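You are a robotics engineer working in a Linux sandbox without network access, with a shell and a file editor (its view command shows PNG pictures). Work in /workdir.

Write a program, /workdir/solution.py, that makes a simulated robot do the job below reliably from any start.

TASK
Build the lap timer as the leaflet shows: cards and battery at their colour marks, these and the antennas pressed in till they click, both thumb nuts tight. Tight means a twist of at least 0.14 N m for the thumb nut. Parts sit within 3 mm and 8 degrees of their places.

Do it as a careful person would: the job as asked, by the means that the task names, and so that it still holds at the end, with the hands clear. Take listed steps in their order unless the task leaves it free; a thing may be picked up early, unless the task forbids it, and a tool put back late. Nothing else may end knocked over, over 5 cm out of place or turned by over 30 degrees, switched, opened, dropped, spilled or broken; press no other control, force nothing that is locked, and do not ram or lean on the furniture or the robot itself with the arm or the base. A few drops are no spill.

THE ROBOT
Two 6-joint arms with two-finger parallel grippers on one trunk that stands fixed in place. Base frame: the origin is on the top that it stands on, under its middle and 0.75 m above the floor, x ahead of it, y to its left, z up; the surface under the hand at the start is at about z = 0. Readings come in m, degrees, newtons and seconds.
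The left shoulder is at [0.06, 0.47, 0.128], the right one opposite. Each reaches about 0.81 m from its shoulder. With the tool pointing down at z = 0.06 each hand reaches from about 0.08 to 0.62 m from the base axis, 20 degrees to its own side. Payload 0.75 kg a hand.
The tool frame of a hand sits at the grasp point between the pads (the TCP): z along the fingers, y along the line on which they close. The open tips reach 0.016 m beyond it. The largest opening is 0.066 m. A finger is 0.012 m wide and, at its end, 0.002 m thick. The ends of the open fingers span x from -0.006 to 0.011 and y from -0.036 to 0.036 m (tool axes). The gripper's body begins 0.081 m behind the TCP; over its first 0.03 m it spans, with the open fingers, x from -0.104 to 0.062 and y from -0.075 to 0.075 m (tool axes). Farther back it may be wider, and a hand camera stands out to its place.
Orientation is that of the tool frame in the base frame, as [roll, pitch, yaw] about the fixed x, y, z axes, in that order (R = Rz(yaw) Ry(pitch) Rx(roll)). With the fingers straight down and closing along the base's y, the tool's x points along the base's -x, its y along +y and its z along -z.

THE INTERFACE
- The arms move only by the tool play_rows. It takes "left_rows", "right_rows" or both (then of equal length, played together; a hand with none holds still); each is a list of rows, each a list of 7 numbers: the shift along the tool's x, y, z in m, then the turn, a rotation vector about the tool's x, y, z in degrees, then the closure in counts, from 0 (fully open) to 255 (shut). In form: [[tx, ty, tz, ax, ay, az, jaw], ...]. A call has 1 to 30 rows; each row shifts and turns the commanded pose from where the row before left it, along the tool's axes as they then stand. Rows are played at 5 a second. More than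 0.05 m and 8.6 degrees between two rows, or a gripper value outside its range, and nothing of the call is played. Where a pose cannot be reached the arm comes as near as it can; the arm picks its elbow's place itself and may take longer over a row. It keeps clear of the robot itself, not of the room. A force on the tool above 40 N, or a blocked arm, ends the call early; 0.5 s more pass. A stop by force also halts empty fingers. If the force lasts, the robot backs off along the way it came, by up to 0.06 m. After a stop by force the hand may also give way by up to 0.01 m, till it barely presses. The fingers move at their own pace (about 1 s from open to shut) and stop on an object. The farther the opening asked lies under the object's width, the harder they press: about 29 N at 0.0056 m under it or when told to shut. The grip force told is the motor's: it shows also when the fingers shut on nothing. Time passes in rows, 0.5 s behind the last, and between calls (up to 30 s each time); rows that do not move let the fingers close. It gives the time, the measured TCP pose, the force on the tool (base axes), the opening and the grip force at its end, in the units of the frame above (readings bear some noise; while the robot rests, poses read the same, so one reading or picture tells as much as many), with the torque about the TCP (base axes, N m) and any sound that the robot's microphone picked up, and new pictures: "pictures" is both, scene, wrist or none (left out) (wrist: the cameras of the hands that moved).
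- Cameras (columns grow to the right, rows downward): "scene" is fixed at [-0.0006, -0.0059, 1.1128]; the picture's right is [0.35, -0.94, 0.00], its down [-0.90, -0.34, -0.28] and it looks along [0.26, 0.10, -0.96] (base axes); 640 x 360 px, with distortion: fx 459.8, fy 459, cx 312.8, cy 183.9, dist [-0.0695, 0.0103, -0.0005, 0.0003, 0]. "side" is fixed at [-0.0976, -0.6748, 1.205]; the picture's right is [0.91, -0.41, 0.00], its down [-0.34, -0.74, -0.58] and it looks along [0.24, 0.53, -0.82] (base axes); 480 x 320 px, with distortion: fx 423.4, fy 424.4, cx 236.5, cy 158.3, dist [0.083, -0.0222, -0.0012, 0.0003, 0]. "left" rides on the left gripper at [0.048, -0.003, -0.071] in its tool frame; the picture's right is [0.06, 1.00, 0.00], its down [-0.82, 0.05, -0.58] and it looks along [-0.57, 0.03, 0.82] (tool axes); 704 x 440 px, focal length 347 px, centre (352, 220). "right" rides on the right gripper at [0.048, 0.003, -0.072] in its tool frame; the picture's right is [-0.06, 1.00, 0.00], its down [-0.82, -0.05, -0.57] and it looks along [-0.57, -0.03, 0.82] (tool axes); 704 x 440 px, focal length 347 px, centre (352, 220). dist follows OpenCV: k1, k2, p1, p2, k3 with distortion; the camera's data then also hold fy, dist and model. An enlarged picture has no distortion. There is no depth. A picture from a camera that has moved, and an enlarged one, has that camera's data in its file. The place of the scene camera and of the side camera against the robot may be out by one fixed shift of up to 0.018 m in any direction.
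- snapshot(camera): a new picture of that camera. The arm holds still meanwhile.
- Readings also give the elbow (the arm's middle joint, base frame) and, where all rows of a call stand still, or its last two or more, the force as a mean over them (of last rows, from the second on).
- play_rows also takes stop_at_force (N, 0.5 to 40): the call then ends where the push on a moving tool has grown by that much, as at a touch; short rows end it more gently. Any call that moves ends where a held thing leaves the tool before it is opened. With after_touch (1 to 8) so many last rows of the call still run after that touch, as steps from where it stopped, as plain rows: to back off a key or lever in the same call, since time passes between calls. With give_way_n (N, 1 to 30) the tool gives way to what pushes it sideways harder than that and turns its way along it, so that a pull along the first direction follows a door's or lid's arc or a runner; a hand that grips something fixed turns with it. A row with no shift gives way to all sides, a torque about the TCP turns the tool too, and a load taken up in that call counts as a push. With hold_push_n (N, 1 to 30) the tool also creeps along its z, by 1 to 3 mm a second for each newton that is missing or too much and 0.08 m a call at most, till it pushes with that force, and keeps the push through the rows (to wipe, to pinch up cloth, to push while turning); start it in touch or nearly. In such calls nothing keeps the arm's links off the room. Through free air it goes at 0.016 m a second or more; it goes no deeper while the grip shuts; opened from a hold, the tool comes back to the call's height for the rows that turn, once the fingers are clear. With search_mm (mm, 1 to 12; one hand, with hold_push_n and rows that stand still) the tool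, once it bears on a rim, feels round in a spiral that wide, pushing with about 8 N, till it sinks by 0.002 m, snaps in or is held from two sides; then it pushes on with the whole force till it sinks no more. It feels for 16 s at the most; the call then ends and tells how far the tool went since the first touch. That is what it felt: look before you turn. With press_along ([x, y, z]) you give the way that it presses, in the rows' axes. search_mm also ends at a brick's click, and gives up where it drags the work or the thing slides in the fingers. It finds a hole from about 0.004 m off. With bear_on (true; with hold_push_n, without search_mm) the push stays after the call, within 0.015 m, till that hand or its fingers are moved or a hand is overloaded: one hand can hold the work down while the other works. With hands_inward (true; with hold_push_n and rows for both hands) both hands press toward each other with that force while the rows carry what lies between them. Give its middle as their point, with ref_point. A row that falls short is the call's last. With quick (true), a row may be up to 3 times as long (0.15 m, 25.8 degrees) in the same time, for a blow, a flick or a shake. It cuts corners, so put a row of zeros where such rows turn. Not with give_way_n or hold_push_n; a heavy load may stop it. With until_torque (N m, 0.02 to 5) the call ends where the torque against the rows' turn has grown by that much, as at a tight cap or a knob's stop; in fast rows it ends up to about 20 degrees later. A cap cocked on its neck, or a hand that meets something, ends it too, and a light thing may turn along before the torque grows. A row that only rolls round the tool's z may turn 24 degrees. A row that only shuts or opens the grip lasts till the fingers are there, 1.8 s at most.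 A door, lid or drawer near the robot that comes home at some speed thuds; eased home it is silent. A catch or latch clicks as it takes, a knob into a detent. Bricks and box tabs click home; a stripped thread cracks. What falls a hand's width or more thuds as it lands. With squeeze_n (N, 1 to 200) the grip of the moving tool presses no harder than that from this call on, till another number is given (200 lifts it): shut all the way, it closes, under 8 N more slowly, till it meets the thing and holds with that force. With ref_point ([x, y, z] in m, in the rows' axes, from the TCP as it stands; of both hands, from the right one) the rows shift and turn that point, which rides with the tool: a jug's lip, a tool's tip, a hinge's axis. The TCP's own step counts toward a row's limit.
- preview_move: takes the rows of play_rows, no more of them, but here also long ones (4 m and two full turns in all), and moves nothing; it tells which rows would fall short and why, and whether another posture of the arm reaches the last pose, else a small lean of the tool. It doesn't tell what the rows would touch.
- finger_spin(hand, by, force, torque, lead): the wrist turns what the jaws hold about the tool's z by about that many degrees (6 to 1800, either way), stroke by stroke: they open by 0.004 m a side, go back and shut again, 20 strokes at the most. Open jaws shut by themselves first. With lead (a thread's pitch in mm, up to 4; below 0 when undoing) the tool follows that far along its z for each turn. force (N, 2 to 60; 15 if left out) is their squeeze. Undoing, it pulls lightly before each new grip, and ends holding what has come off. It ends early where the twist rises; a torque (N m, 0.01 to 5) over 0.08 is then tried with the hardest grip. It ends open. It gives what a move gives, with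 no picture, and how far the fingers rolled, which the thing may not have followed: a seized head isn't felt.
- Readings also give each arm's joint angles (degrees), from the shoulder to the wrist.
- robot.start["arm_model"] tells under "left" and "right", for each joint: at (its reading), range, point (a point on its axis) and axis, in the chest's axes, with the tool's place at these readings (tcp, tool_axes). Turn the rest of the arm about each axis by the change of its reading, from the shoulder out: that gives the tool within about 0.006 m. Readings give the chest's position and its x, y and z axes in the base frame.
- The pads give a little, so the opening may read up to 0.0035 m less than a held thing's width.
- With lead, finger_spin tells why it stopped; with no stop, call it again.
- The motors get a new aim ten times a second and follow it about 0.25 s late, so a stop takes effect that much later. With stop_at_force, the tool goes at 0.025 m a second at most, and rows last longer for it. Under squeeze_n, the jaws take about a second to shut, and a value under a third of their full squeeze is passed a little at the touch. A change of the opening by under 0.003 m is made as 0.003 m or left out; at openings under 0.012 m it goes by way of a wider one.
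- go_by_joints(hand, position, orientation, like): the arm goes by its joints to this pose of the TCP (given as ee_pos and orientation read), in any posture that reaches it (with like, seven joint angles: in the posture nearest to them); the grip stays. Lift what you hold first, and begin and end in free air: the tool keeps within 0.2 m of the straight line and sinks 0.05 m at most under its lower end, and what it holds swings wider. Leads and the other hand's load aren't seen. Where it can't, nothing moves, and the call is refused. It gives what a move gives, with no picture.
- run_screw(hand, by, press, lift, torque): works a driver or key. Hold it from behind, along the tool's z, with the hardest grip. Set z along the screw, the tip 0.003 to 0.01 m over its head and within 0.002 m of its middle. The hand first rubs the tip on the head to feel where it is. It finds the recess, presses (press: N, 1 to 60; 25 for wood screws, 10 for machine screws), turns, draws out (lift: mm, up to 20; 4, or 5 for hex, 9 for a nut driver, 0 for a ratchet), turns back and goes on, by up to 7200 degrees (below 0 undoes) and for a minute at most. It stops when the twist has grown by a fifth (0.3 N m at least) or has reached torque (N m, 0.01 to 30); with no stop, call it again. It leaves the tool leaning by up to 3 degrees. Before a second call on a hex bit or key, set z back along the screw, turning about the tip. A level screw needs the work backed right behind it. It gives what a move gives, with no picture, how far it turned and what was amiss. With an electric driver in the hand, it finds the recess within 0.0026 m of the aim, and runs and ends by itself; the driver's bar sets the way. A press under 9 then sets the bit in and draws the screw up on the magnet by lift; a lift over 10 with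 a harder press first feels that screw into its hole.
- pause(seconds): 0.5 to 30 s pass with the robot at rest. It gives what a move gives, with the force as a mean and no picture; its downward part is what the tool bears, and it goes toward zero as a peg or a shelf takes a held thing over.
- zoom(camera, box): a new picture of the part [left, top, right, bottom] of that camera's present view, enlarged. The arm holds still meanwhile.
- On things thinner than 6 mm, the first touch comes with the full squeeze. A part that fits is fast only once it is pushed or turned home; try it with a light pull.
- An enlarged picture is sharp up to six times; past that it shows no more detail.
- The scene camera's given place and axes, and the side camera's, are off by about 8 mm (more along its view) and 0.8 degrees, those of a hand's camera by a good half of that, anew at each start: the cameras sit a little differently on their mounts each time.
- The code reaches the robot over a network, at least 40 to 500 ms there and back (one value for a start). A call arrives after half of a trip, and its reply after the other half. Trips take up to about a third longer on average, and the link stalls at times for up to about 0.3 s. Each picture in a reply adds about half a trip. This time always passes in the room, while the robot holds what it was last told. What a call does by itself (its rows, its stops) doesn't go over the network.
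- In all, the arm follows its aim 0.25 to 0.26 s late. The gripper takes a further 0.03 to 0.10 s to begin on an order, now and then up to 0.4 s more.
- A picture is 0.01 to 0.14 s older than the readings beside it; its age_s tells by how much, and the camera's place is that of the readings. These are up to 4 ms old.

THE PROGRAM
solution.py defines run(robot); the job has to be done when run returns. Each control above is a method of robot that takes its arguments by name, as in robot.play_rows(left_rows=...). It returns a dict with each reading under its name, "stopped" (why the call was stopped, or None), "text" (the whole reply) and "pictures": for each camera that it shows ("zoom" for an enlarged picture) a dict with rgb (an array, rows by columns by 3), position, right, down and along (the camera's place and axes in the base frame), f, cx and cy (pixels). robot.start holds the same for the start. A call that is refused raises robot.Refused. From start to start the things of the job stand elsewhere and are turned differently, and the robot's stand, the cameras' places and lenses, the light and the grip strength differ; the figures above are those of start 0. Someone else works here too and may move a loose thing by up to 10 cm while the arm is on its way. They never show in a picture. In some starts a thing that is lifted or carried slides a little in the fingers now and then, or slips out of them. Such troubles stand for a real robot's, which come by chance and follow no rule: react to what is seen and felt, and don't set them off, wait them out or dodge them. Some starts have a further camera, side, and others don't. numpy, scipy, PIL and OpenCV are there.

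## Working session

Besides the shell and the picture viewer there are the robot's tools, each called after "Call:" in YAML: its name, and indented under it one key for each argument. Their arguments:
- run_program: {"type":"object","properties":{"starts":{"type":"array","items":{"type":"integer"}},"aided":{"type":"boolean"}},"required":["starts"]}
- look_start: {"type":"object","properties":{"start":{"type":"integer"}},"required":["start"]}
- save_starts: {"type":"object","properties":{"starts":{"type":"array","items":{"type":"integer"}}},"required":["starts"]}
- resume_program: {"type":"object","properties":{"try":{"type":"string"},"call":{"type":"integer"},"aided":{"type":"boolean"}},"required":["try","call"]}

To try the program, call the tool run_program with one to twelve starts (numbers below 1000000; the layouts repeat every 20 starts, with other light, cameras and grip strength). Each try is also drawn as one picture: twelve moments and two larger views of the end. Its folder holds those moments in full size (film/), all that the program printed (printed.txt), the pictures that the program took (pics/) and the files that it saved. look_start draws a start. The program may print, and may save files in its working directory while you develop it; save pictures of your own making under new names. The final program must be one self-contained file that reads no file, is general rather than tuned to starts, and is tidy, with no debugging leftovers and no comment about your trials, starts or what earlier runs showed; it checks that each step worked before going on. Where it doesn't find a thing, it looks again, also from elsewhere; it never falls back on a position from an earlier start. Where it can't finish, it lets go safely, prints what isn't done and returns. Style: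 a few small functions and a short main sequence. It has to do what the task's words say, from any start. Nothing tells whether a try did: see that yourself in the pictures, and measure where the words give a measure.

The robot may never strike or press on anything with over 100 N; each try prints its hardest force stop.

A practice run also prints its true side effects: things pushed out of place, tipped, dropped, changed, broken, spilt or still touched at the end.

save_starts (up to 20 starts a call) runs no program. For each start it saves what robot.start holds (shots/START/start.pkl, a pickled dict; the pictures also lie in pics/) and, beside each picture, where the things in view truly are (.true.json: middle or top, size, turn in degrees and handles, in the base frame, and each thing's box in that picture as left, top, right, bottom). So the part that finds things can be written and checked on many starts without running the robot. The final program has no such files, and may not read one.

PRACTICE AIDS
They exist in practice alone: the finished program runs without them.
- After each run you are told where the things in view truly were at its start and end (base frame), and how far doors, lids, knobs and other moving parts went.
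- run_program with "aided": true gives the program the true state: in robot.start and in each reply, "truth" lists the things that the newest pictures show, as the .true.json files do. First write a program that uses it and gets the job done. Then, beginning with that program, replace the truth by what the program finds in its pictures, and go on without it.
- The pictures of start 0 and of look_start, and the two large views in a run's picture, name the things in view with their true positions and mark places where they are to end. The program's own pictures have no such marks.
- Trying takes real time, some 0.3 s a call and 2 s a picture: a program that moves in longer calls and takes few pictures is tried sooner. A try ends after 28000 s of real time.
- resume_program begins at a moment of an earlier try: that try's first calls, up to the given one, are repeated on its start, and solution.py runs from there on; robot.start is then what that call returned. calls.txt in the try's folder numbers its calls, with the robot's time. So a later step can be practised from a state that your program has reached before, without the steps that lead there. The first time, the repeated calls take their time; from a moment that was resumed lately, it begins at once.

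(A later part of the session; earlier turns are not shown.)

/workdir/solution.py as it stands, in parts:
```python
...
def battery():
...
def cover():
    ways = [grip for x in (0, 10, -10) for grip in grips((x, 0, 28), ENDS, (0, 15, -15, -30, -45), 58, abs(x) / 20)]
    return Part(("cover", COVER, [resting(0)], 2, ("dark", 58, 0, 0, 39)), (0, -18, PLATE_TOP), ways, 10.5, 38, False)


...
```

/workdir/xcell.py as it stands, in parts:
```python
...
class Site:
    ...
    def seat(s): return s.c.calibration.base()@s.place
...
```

View /workdir/runs/041_start377/film.png

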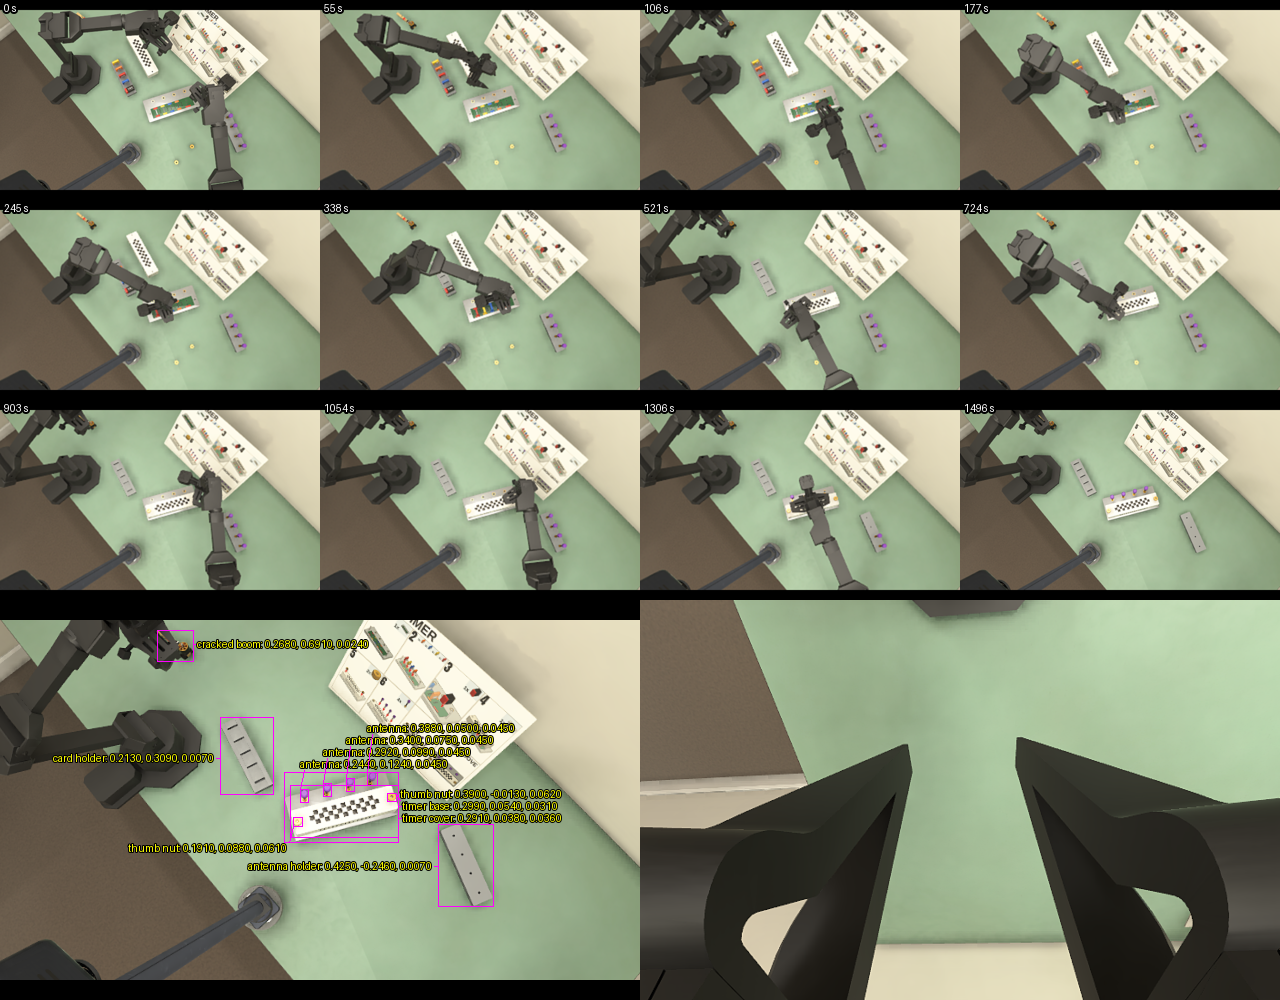

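View /workdir/runs/041_start379/film.png

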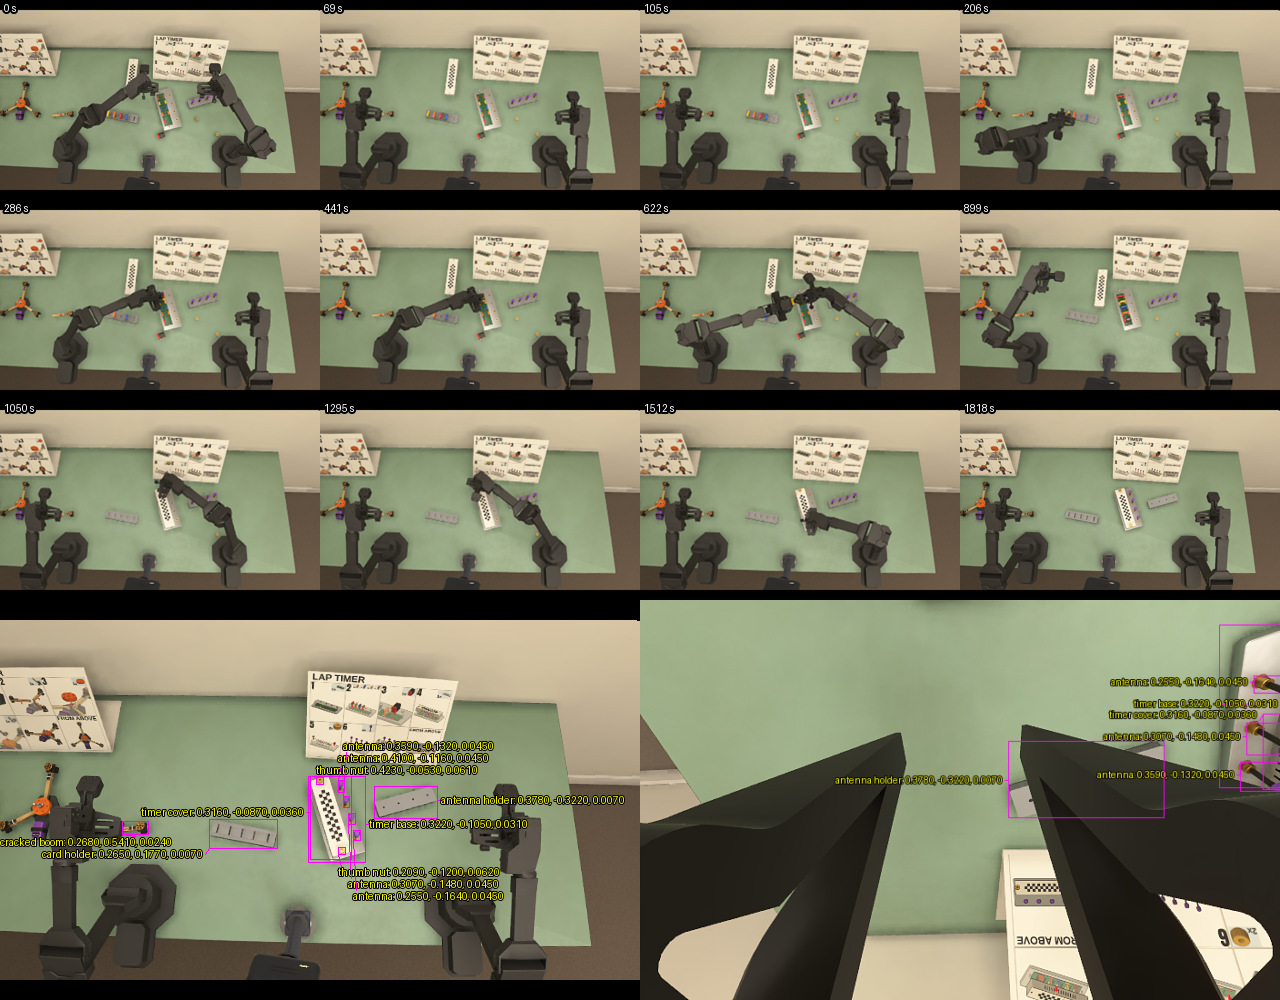

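```bash
cd /workdir; cat > t36.py <<'E'
import sys,glob,re,cv2,numpy as np
for run in sys.argv[1:]:
    fs=sorted(glob.glob(f'runs/{run}/pics/*.png'),key=lambda f:int(f.split('/')[-1].split('_')[0]))
    fs=[f for f in fs if 'zoom' not in f][3:]
    print(run,len(fs))
    pick=fs[14:74]
    ims=[]
    for f in pick:
        im=cv2.resize(cv2.imread(f),(211,132),interpolation=cv2.INTER_AREA); cv2.putText(im,f.split('/')[-1][:-4],(2,12),0,.4,(0,255,255),1); ims.append(im)
    while len(ims)%8: ims.append(ims[0]*0)
    cv2.imwrite(f'v/{run}.png',np.vstack([np.hstack(ims[i:i+8]) for i in range(0,len(ims),8)]))
E
python3 t36.py 041_start377 041_start379
```

```text
041_start377 85
041_start379 107
```

View /workdir/v/041_start377.png

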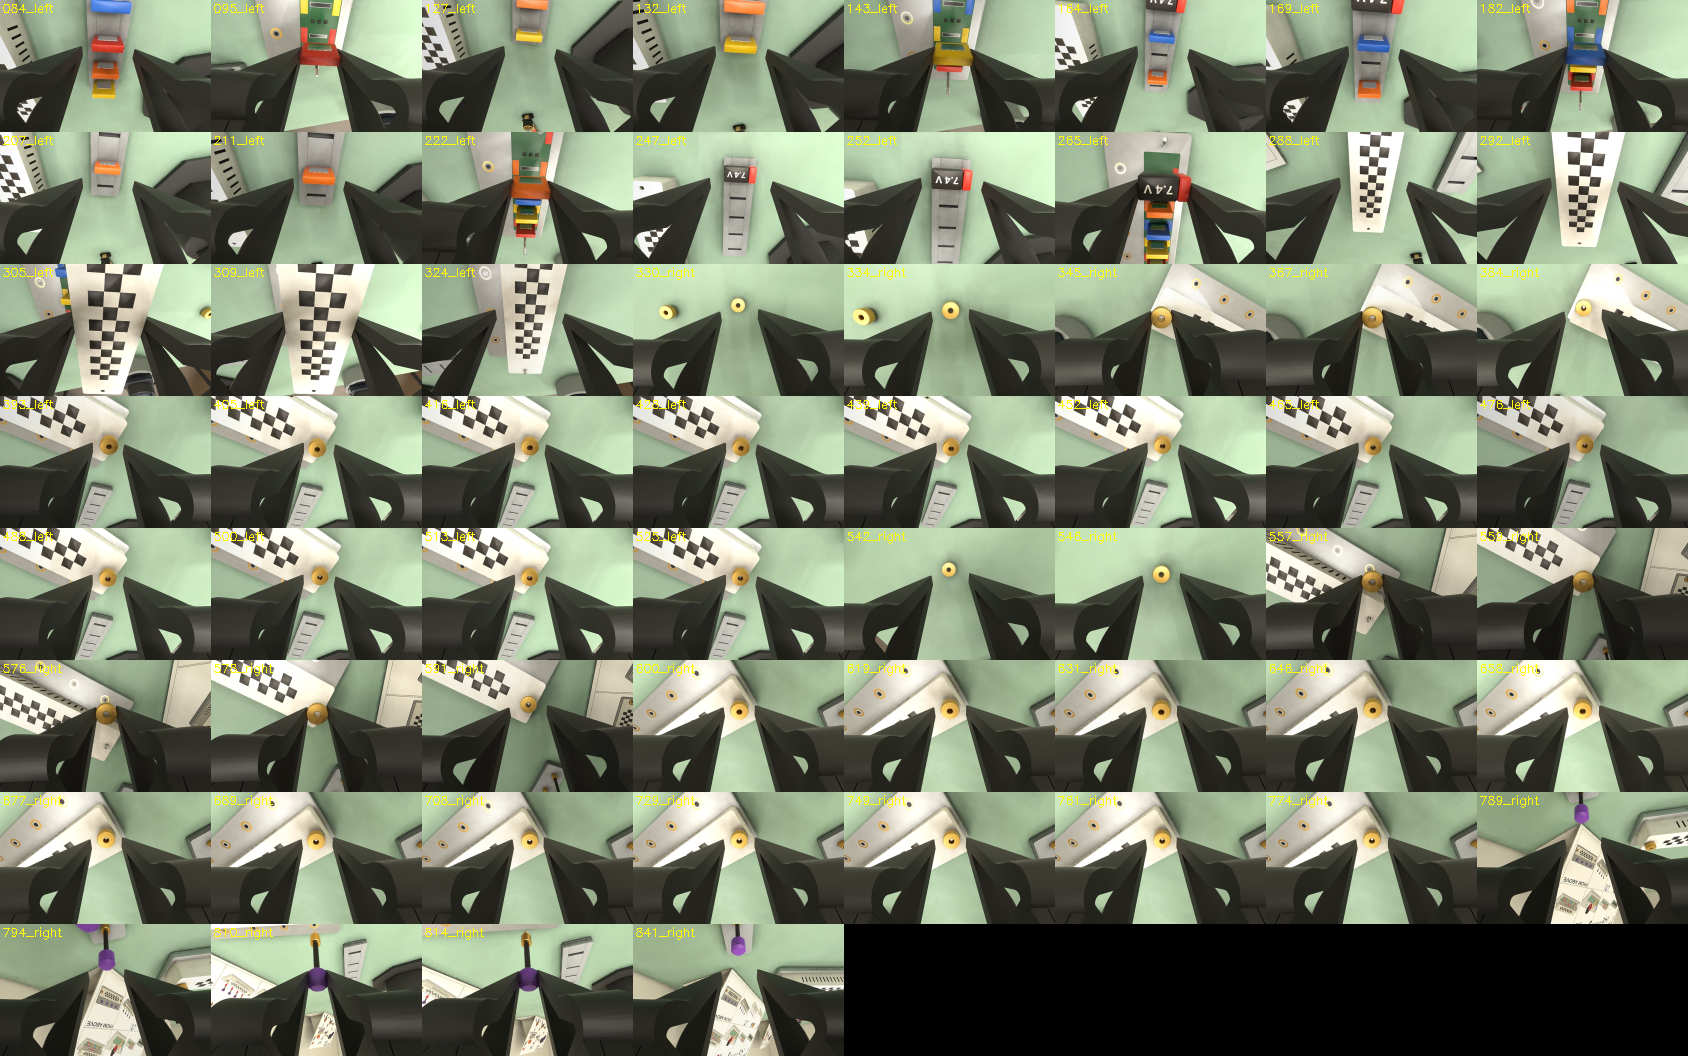

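View /workdir/v/041_start379.png

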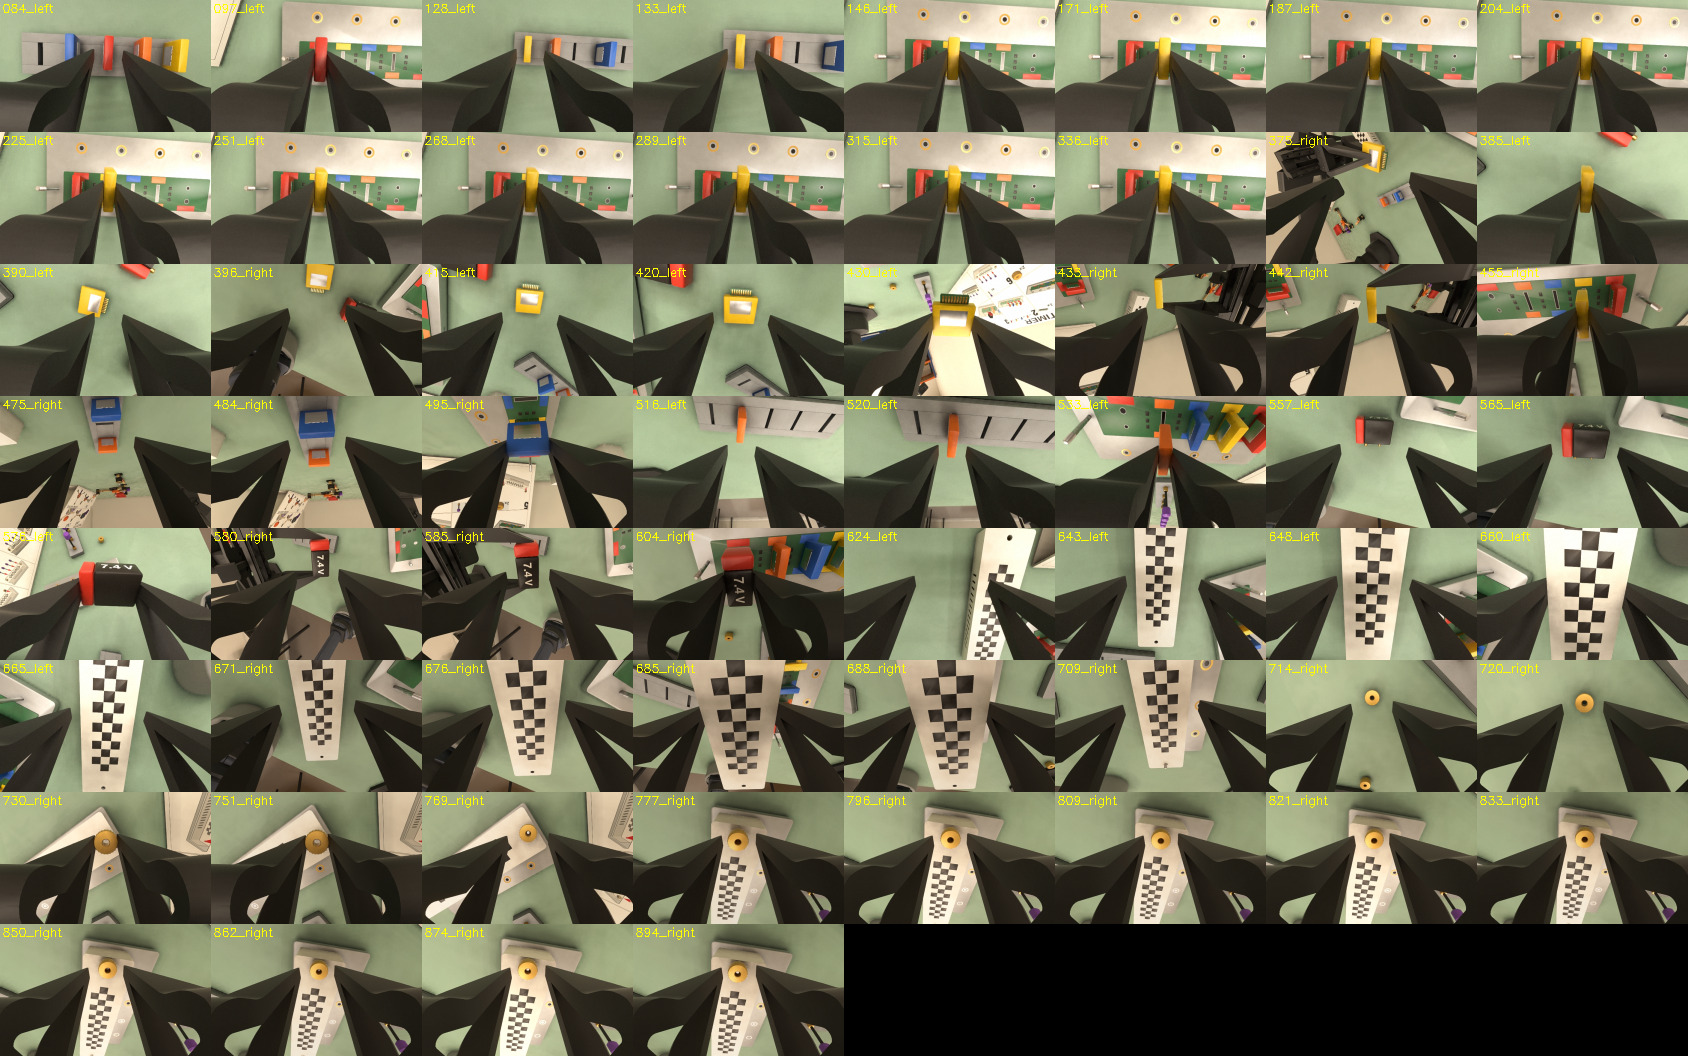

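View /workdir/runs/041_start372/film.png

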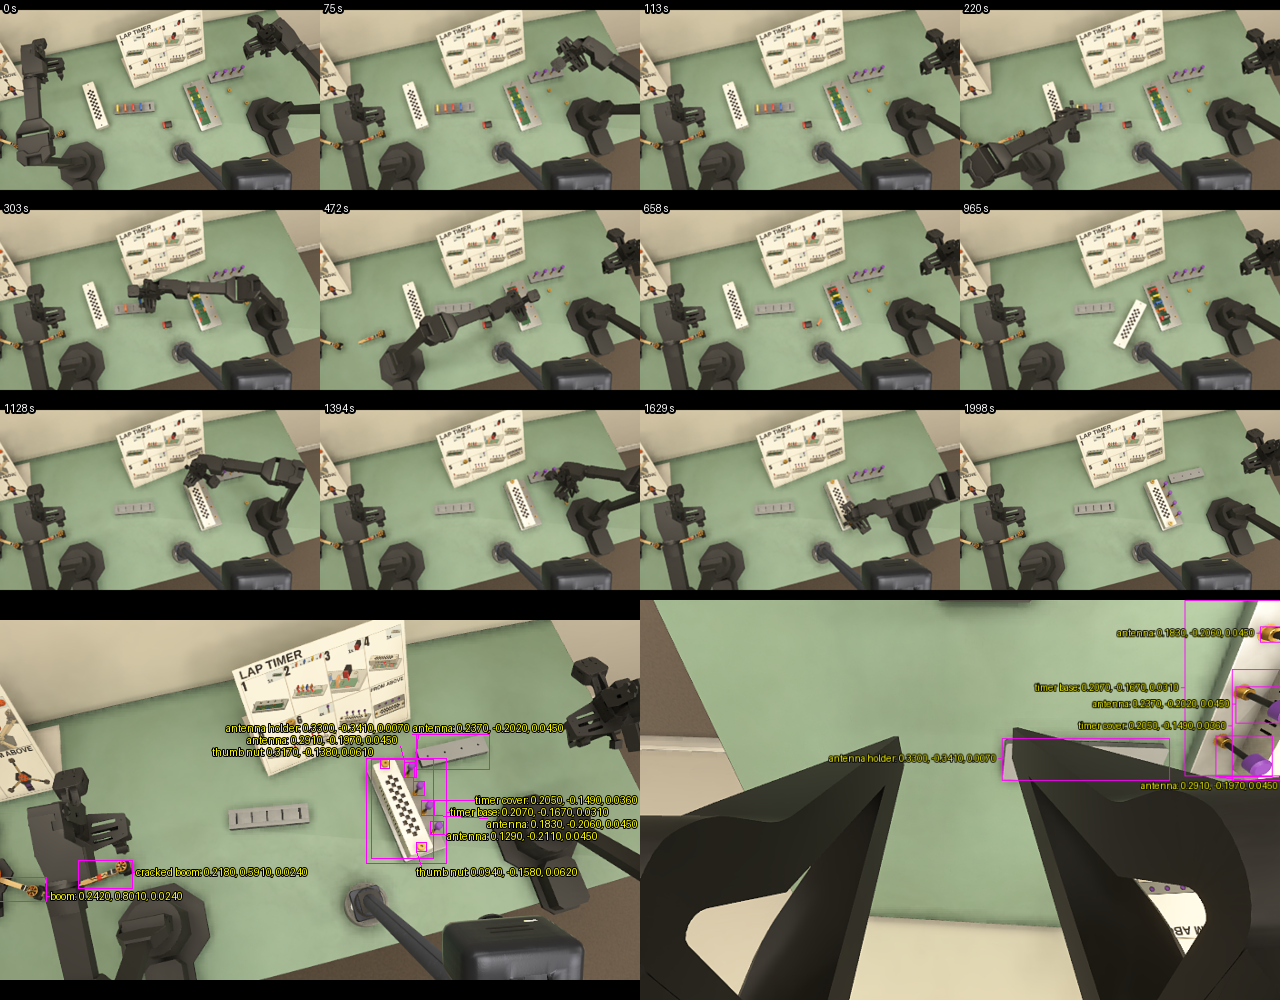

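```bash
cd /workdir; cat > t37.py <<'E'
import numpy as np, core
cell_parts=[*map(core.card,core.CARD_SLOTS),core.battery(),core.cover(),*map(core.nut,range(2)),*map(core.antenna,range(4))]
seats=np.array([p.seat[:2,3] for p in cell_parts])*1000
R={
361:((346,-80,-90),(338,-80,-92),[(320,-80),(322,1),(321,-35),(319,-71),(318,-107),(318,-151),(323,33),(316,-191),(378,0),(376,-54),(375,-108),(373,-162)]),
365:((256,-35,178),(256,-40,176),[(257,-22),(338,-27),(302,-24),(266,-22),(230,-20),(186,-17),(369,-29),(146,-14),(335,-83),(281,-79),(227,-76),(173,-72)]),
366:((290,-59,-175),(289,-64,-174),[(287,-46),(367,-37),(331,-40),(295,-44),(259,-48),(215,-52),(176,-56),(398,-34),(373,-92),(320,-98),(266,-103),(212,-109)]),
368:((222,26,21),(222,29,22),[(229,12),(155,-18),(188,-5),(222,8),(255,22),(296,38),(125,-30),(333,52),(133,33),(184,53),(234,73),(284,93)]),
369:((296,-130,-90),(288,-124,-93),[(270,-123),(274,-43),(272,-79),(270,-115),(268,-151),(266,-195),(276,-11),(263,-235),(330,-45),(327,-99),(324,-153),(321,-207)]),
372:((206,-163,-176),(207,-167,-175),[(205,-149),(285,-141),(249,-144),(213,-148),(177,-151),(134,-155),(317,-138),(94,-158),(291,-197),(237,-202),(183,-206),(129,-211)]),
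393:((201,6,179),(207,13,178),[(207,31),(288,30),(252,31),(216,32),(180,33),(136,34),(96,36),(320,29),(287,-26),(233,-25),(179,-23),(125,-21)]),
374:((145,-150,92),(137,-154,88),[(156,-154),(153,-234),(155,-198),(156,-162),(157,-126),(158,-82),(153,-266),(160,-42),(98,-234),(99,-180),(101,-126),(103,-72)]),
377:((300,50,-23),(299,54,-27),[(291,38),(251,57),(316,25),(191,88),(390,-13),(244,124),(292,99),(340,75),(388,50)]),
379:((321,-101,-164),(322,-105,-163),[(316,-87),(359,-74),(324,-84),(290,-95),(248,-108),(423,-53),(209,-120),(410,-116),(359,-132),(307,-148),(255,-164)]),
}
for k,(b0,b,ps) in R.items():
    a=np.radians(b[2]); M=np.array([[np.cos(a),np.sin(a)],[-np.sin(a),np.cos(a)]])
    loc=(np.array(ps)-b[:2])@M.T
    d=np.linalg.norm(loc[:,None]-seats,axis=2)
    print(k,'listed',len(ps),'distinct seats',len(set(d.argmin(1))),'worst mm %.1f'%d.min(1).max(),'base moved %.0f mm'%np.hypot(b[0]-b0[0],b[1]-b0[1]),(b[2]-b0[2]+180)%360-180,'deg')
E
python3 t37.py; cmp solution.py runs/041_start372/solution.py && echo "solution.py is the file that ran"
```

```text
361 listed 12 distinct seats 12 worst mm 1.3 base moved 8 mm -2 deg
365 listed 12 distinct seats 12 worst mm 1.4 base moved 5 mm -2 deg
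366 listed 12 distinct seats 12 worst mm 1.8 base moved 5 mm 1 deg
368 listed 12 distinct seats 12 worst mm 2.3 base moved 3 mm 1 deg
369 listed 12 distinct seats 12 worst mm 1.2 base moved 10 mm -3 deg
372 listed 12 distinct seats 12 worst mm 1.3 base moved 4 mm 1 deg
393 listed 12 distinct seats 12 worst mm 2.0 base moved 9 mm -1 deg
374 listed 12 distinct seats 12 worst mm 2.0 base moved 9 mm -4 deg
377 listed 9 distinct seats 9 worst mm 1.2 base moved 4 mm -4 deg
379 listed 11 distinct seats 11 worst mm 2.2 base moved 4 mm 1 deg
solution.py is the file that ran
```

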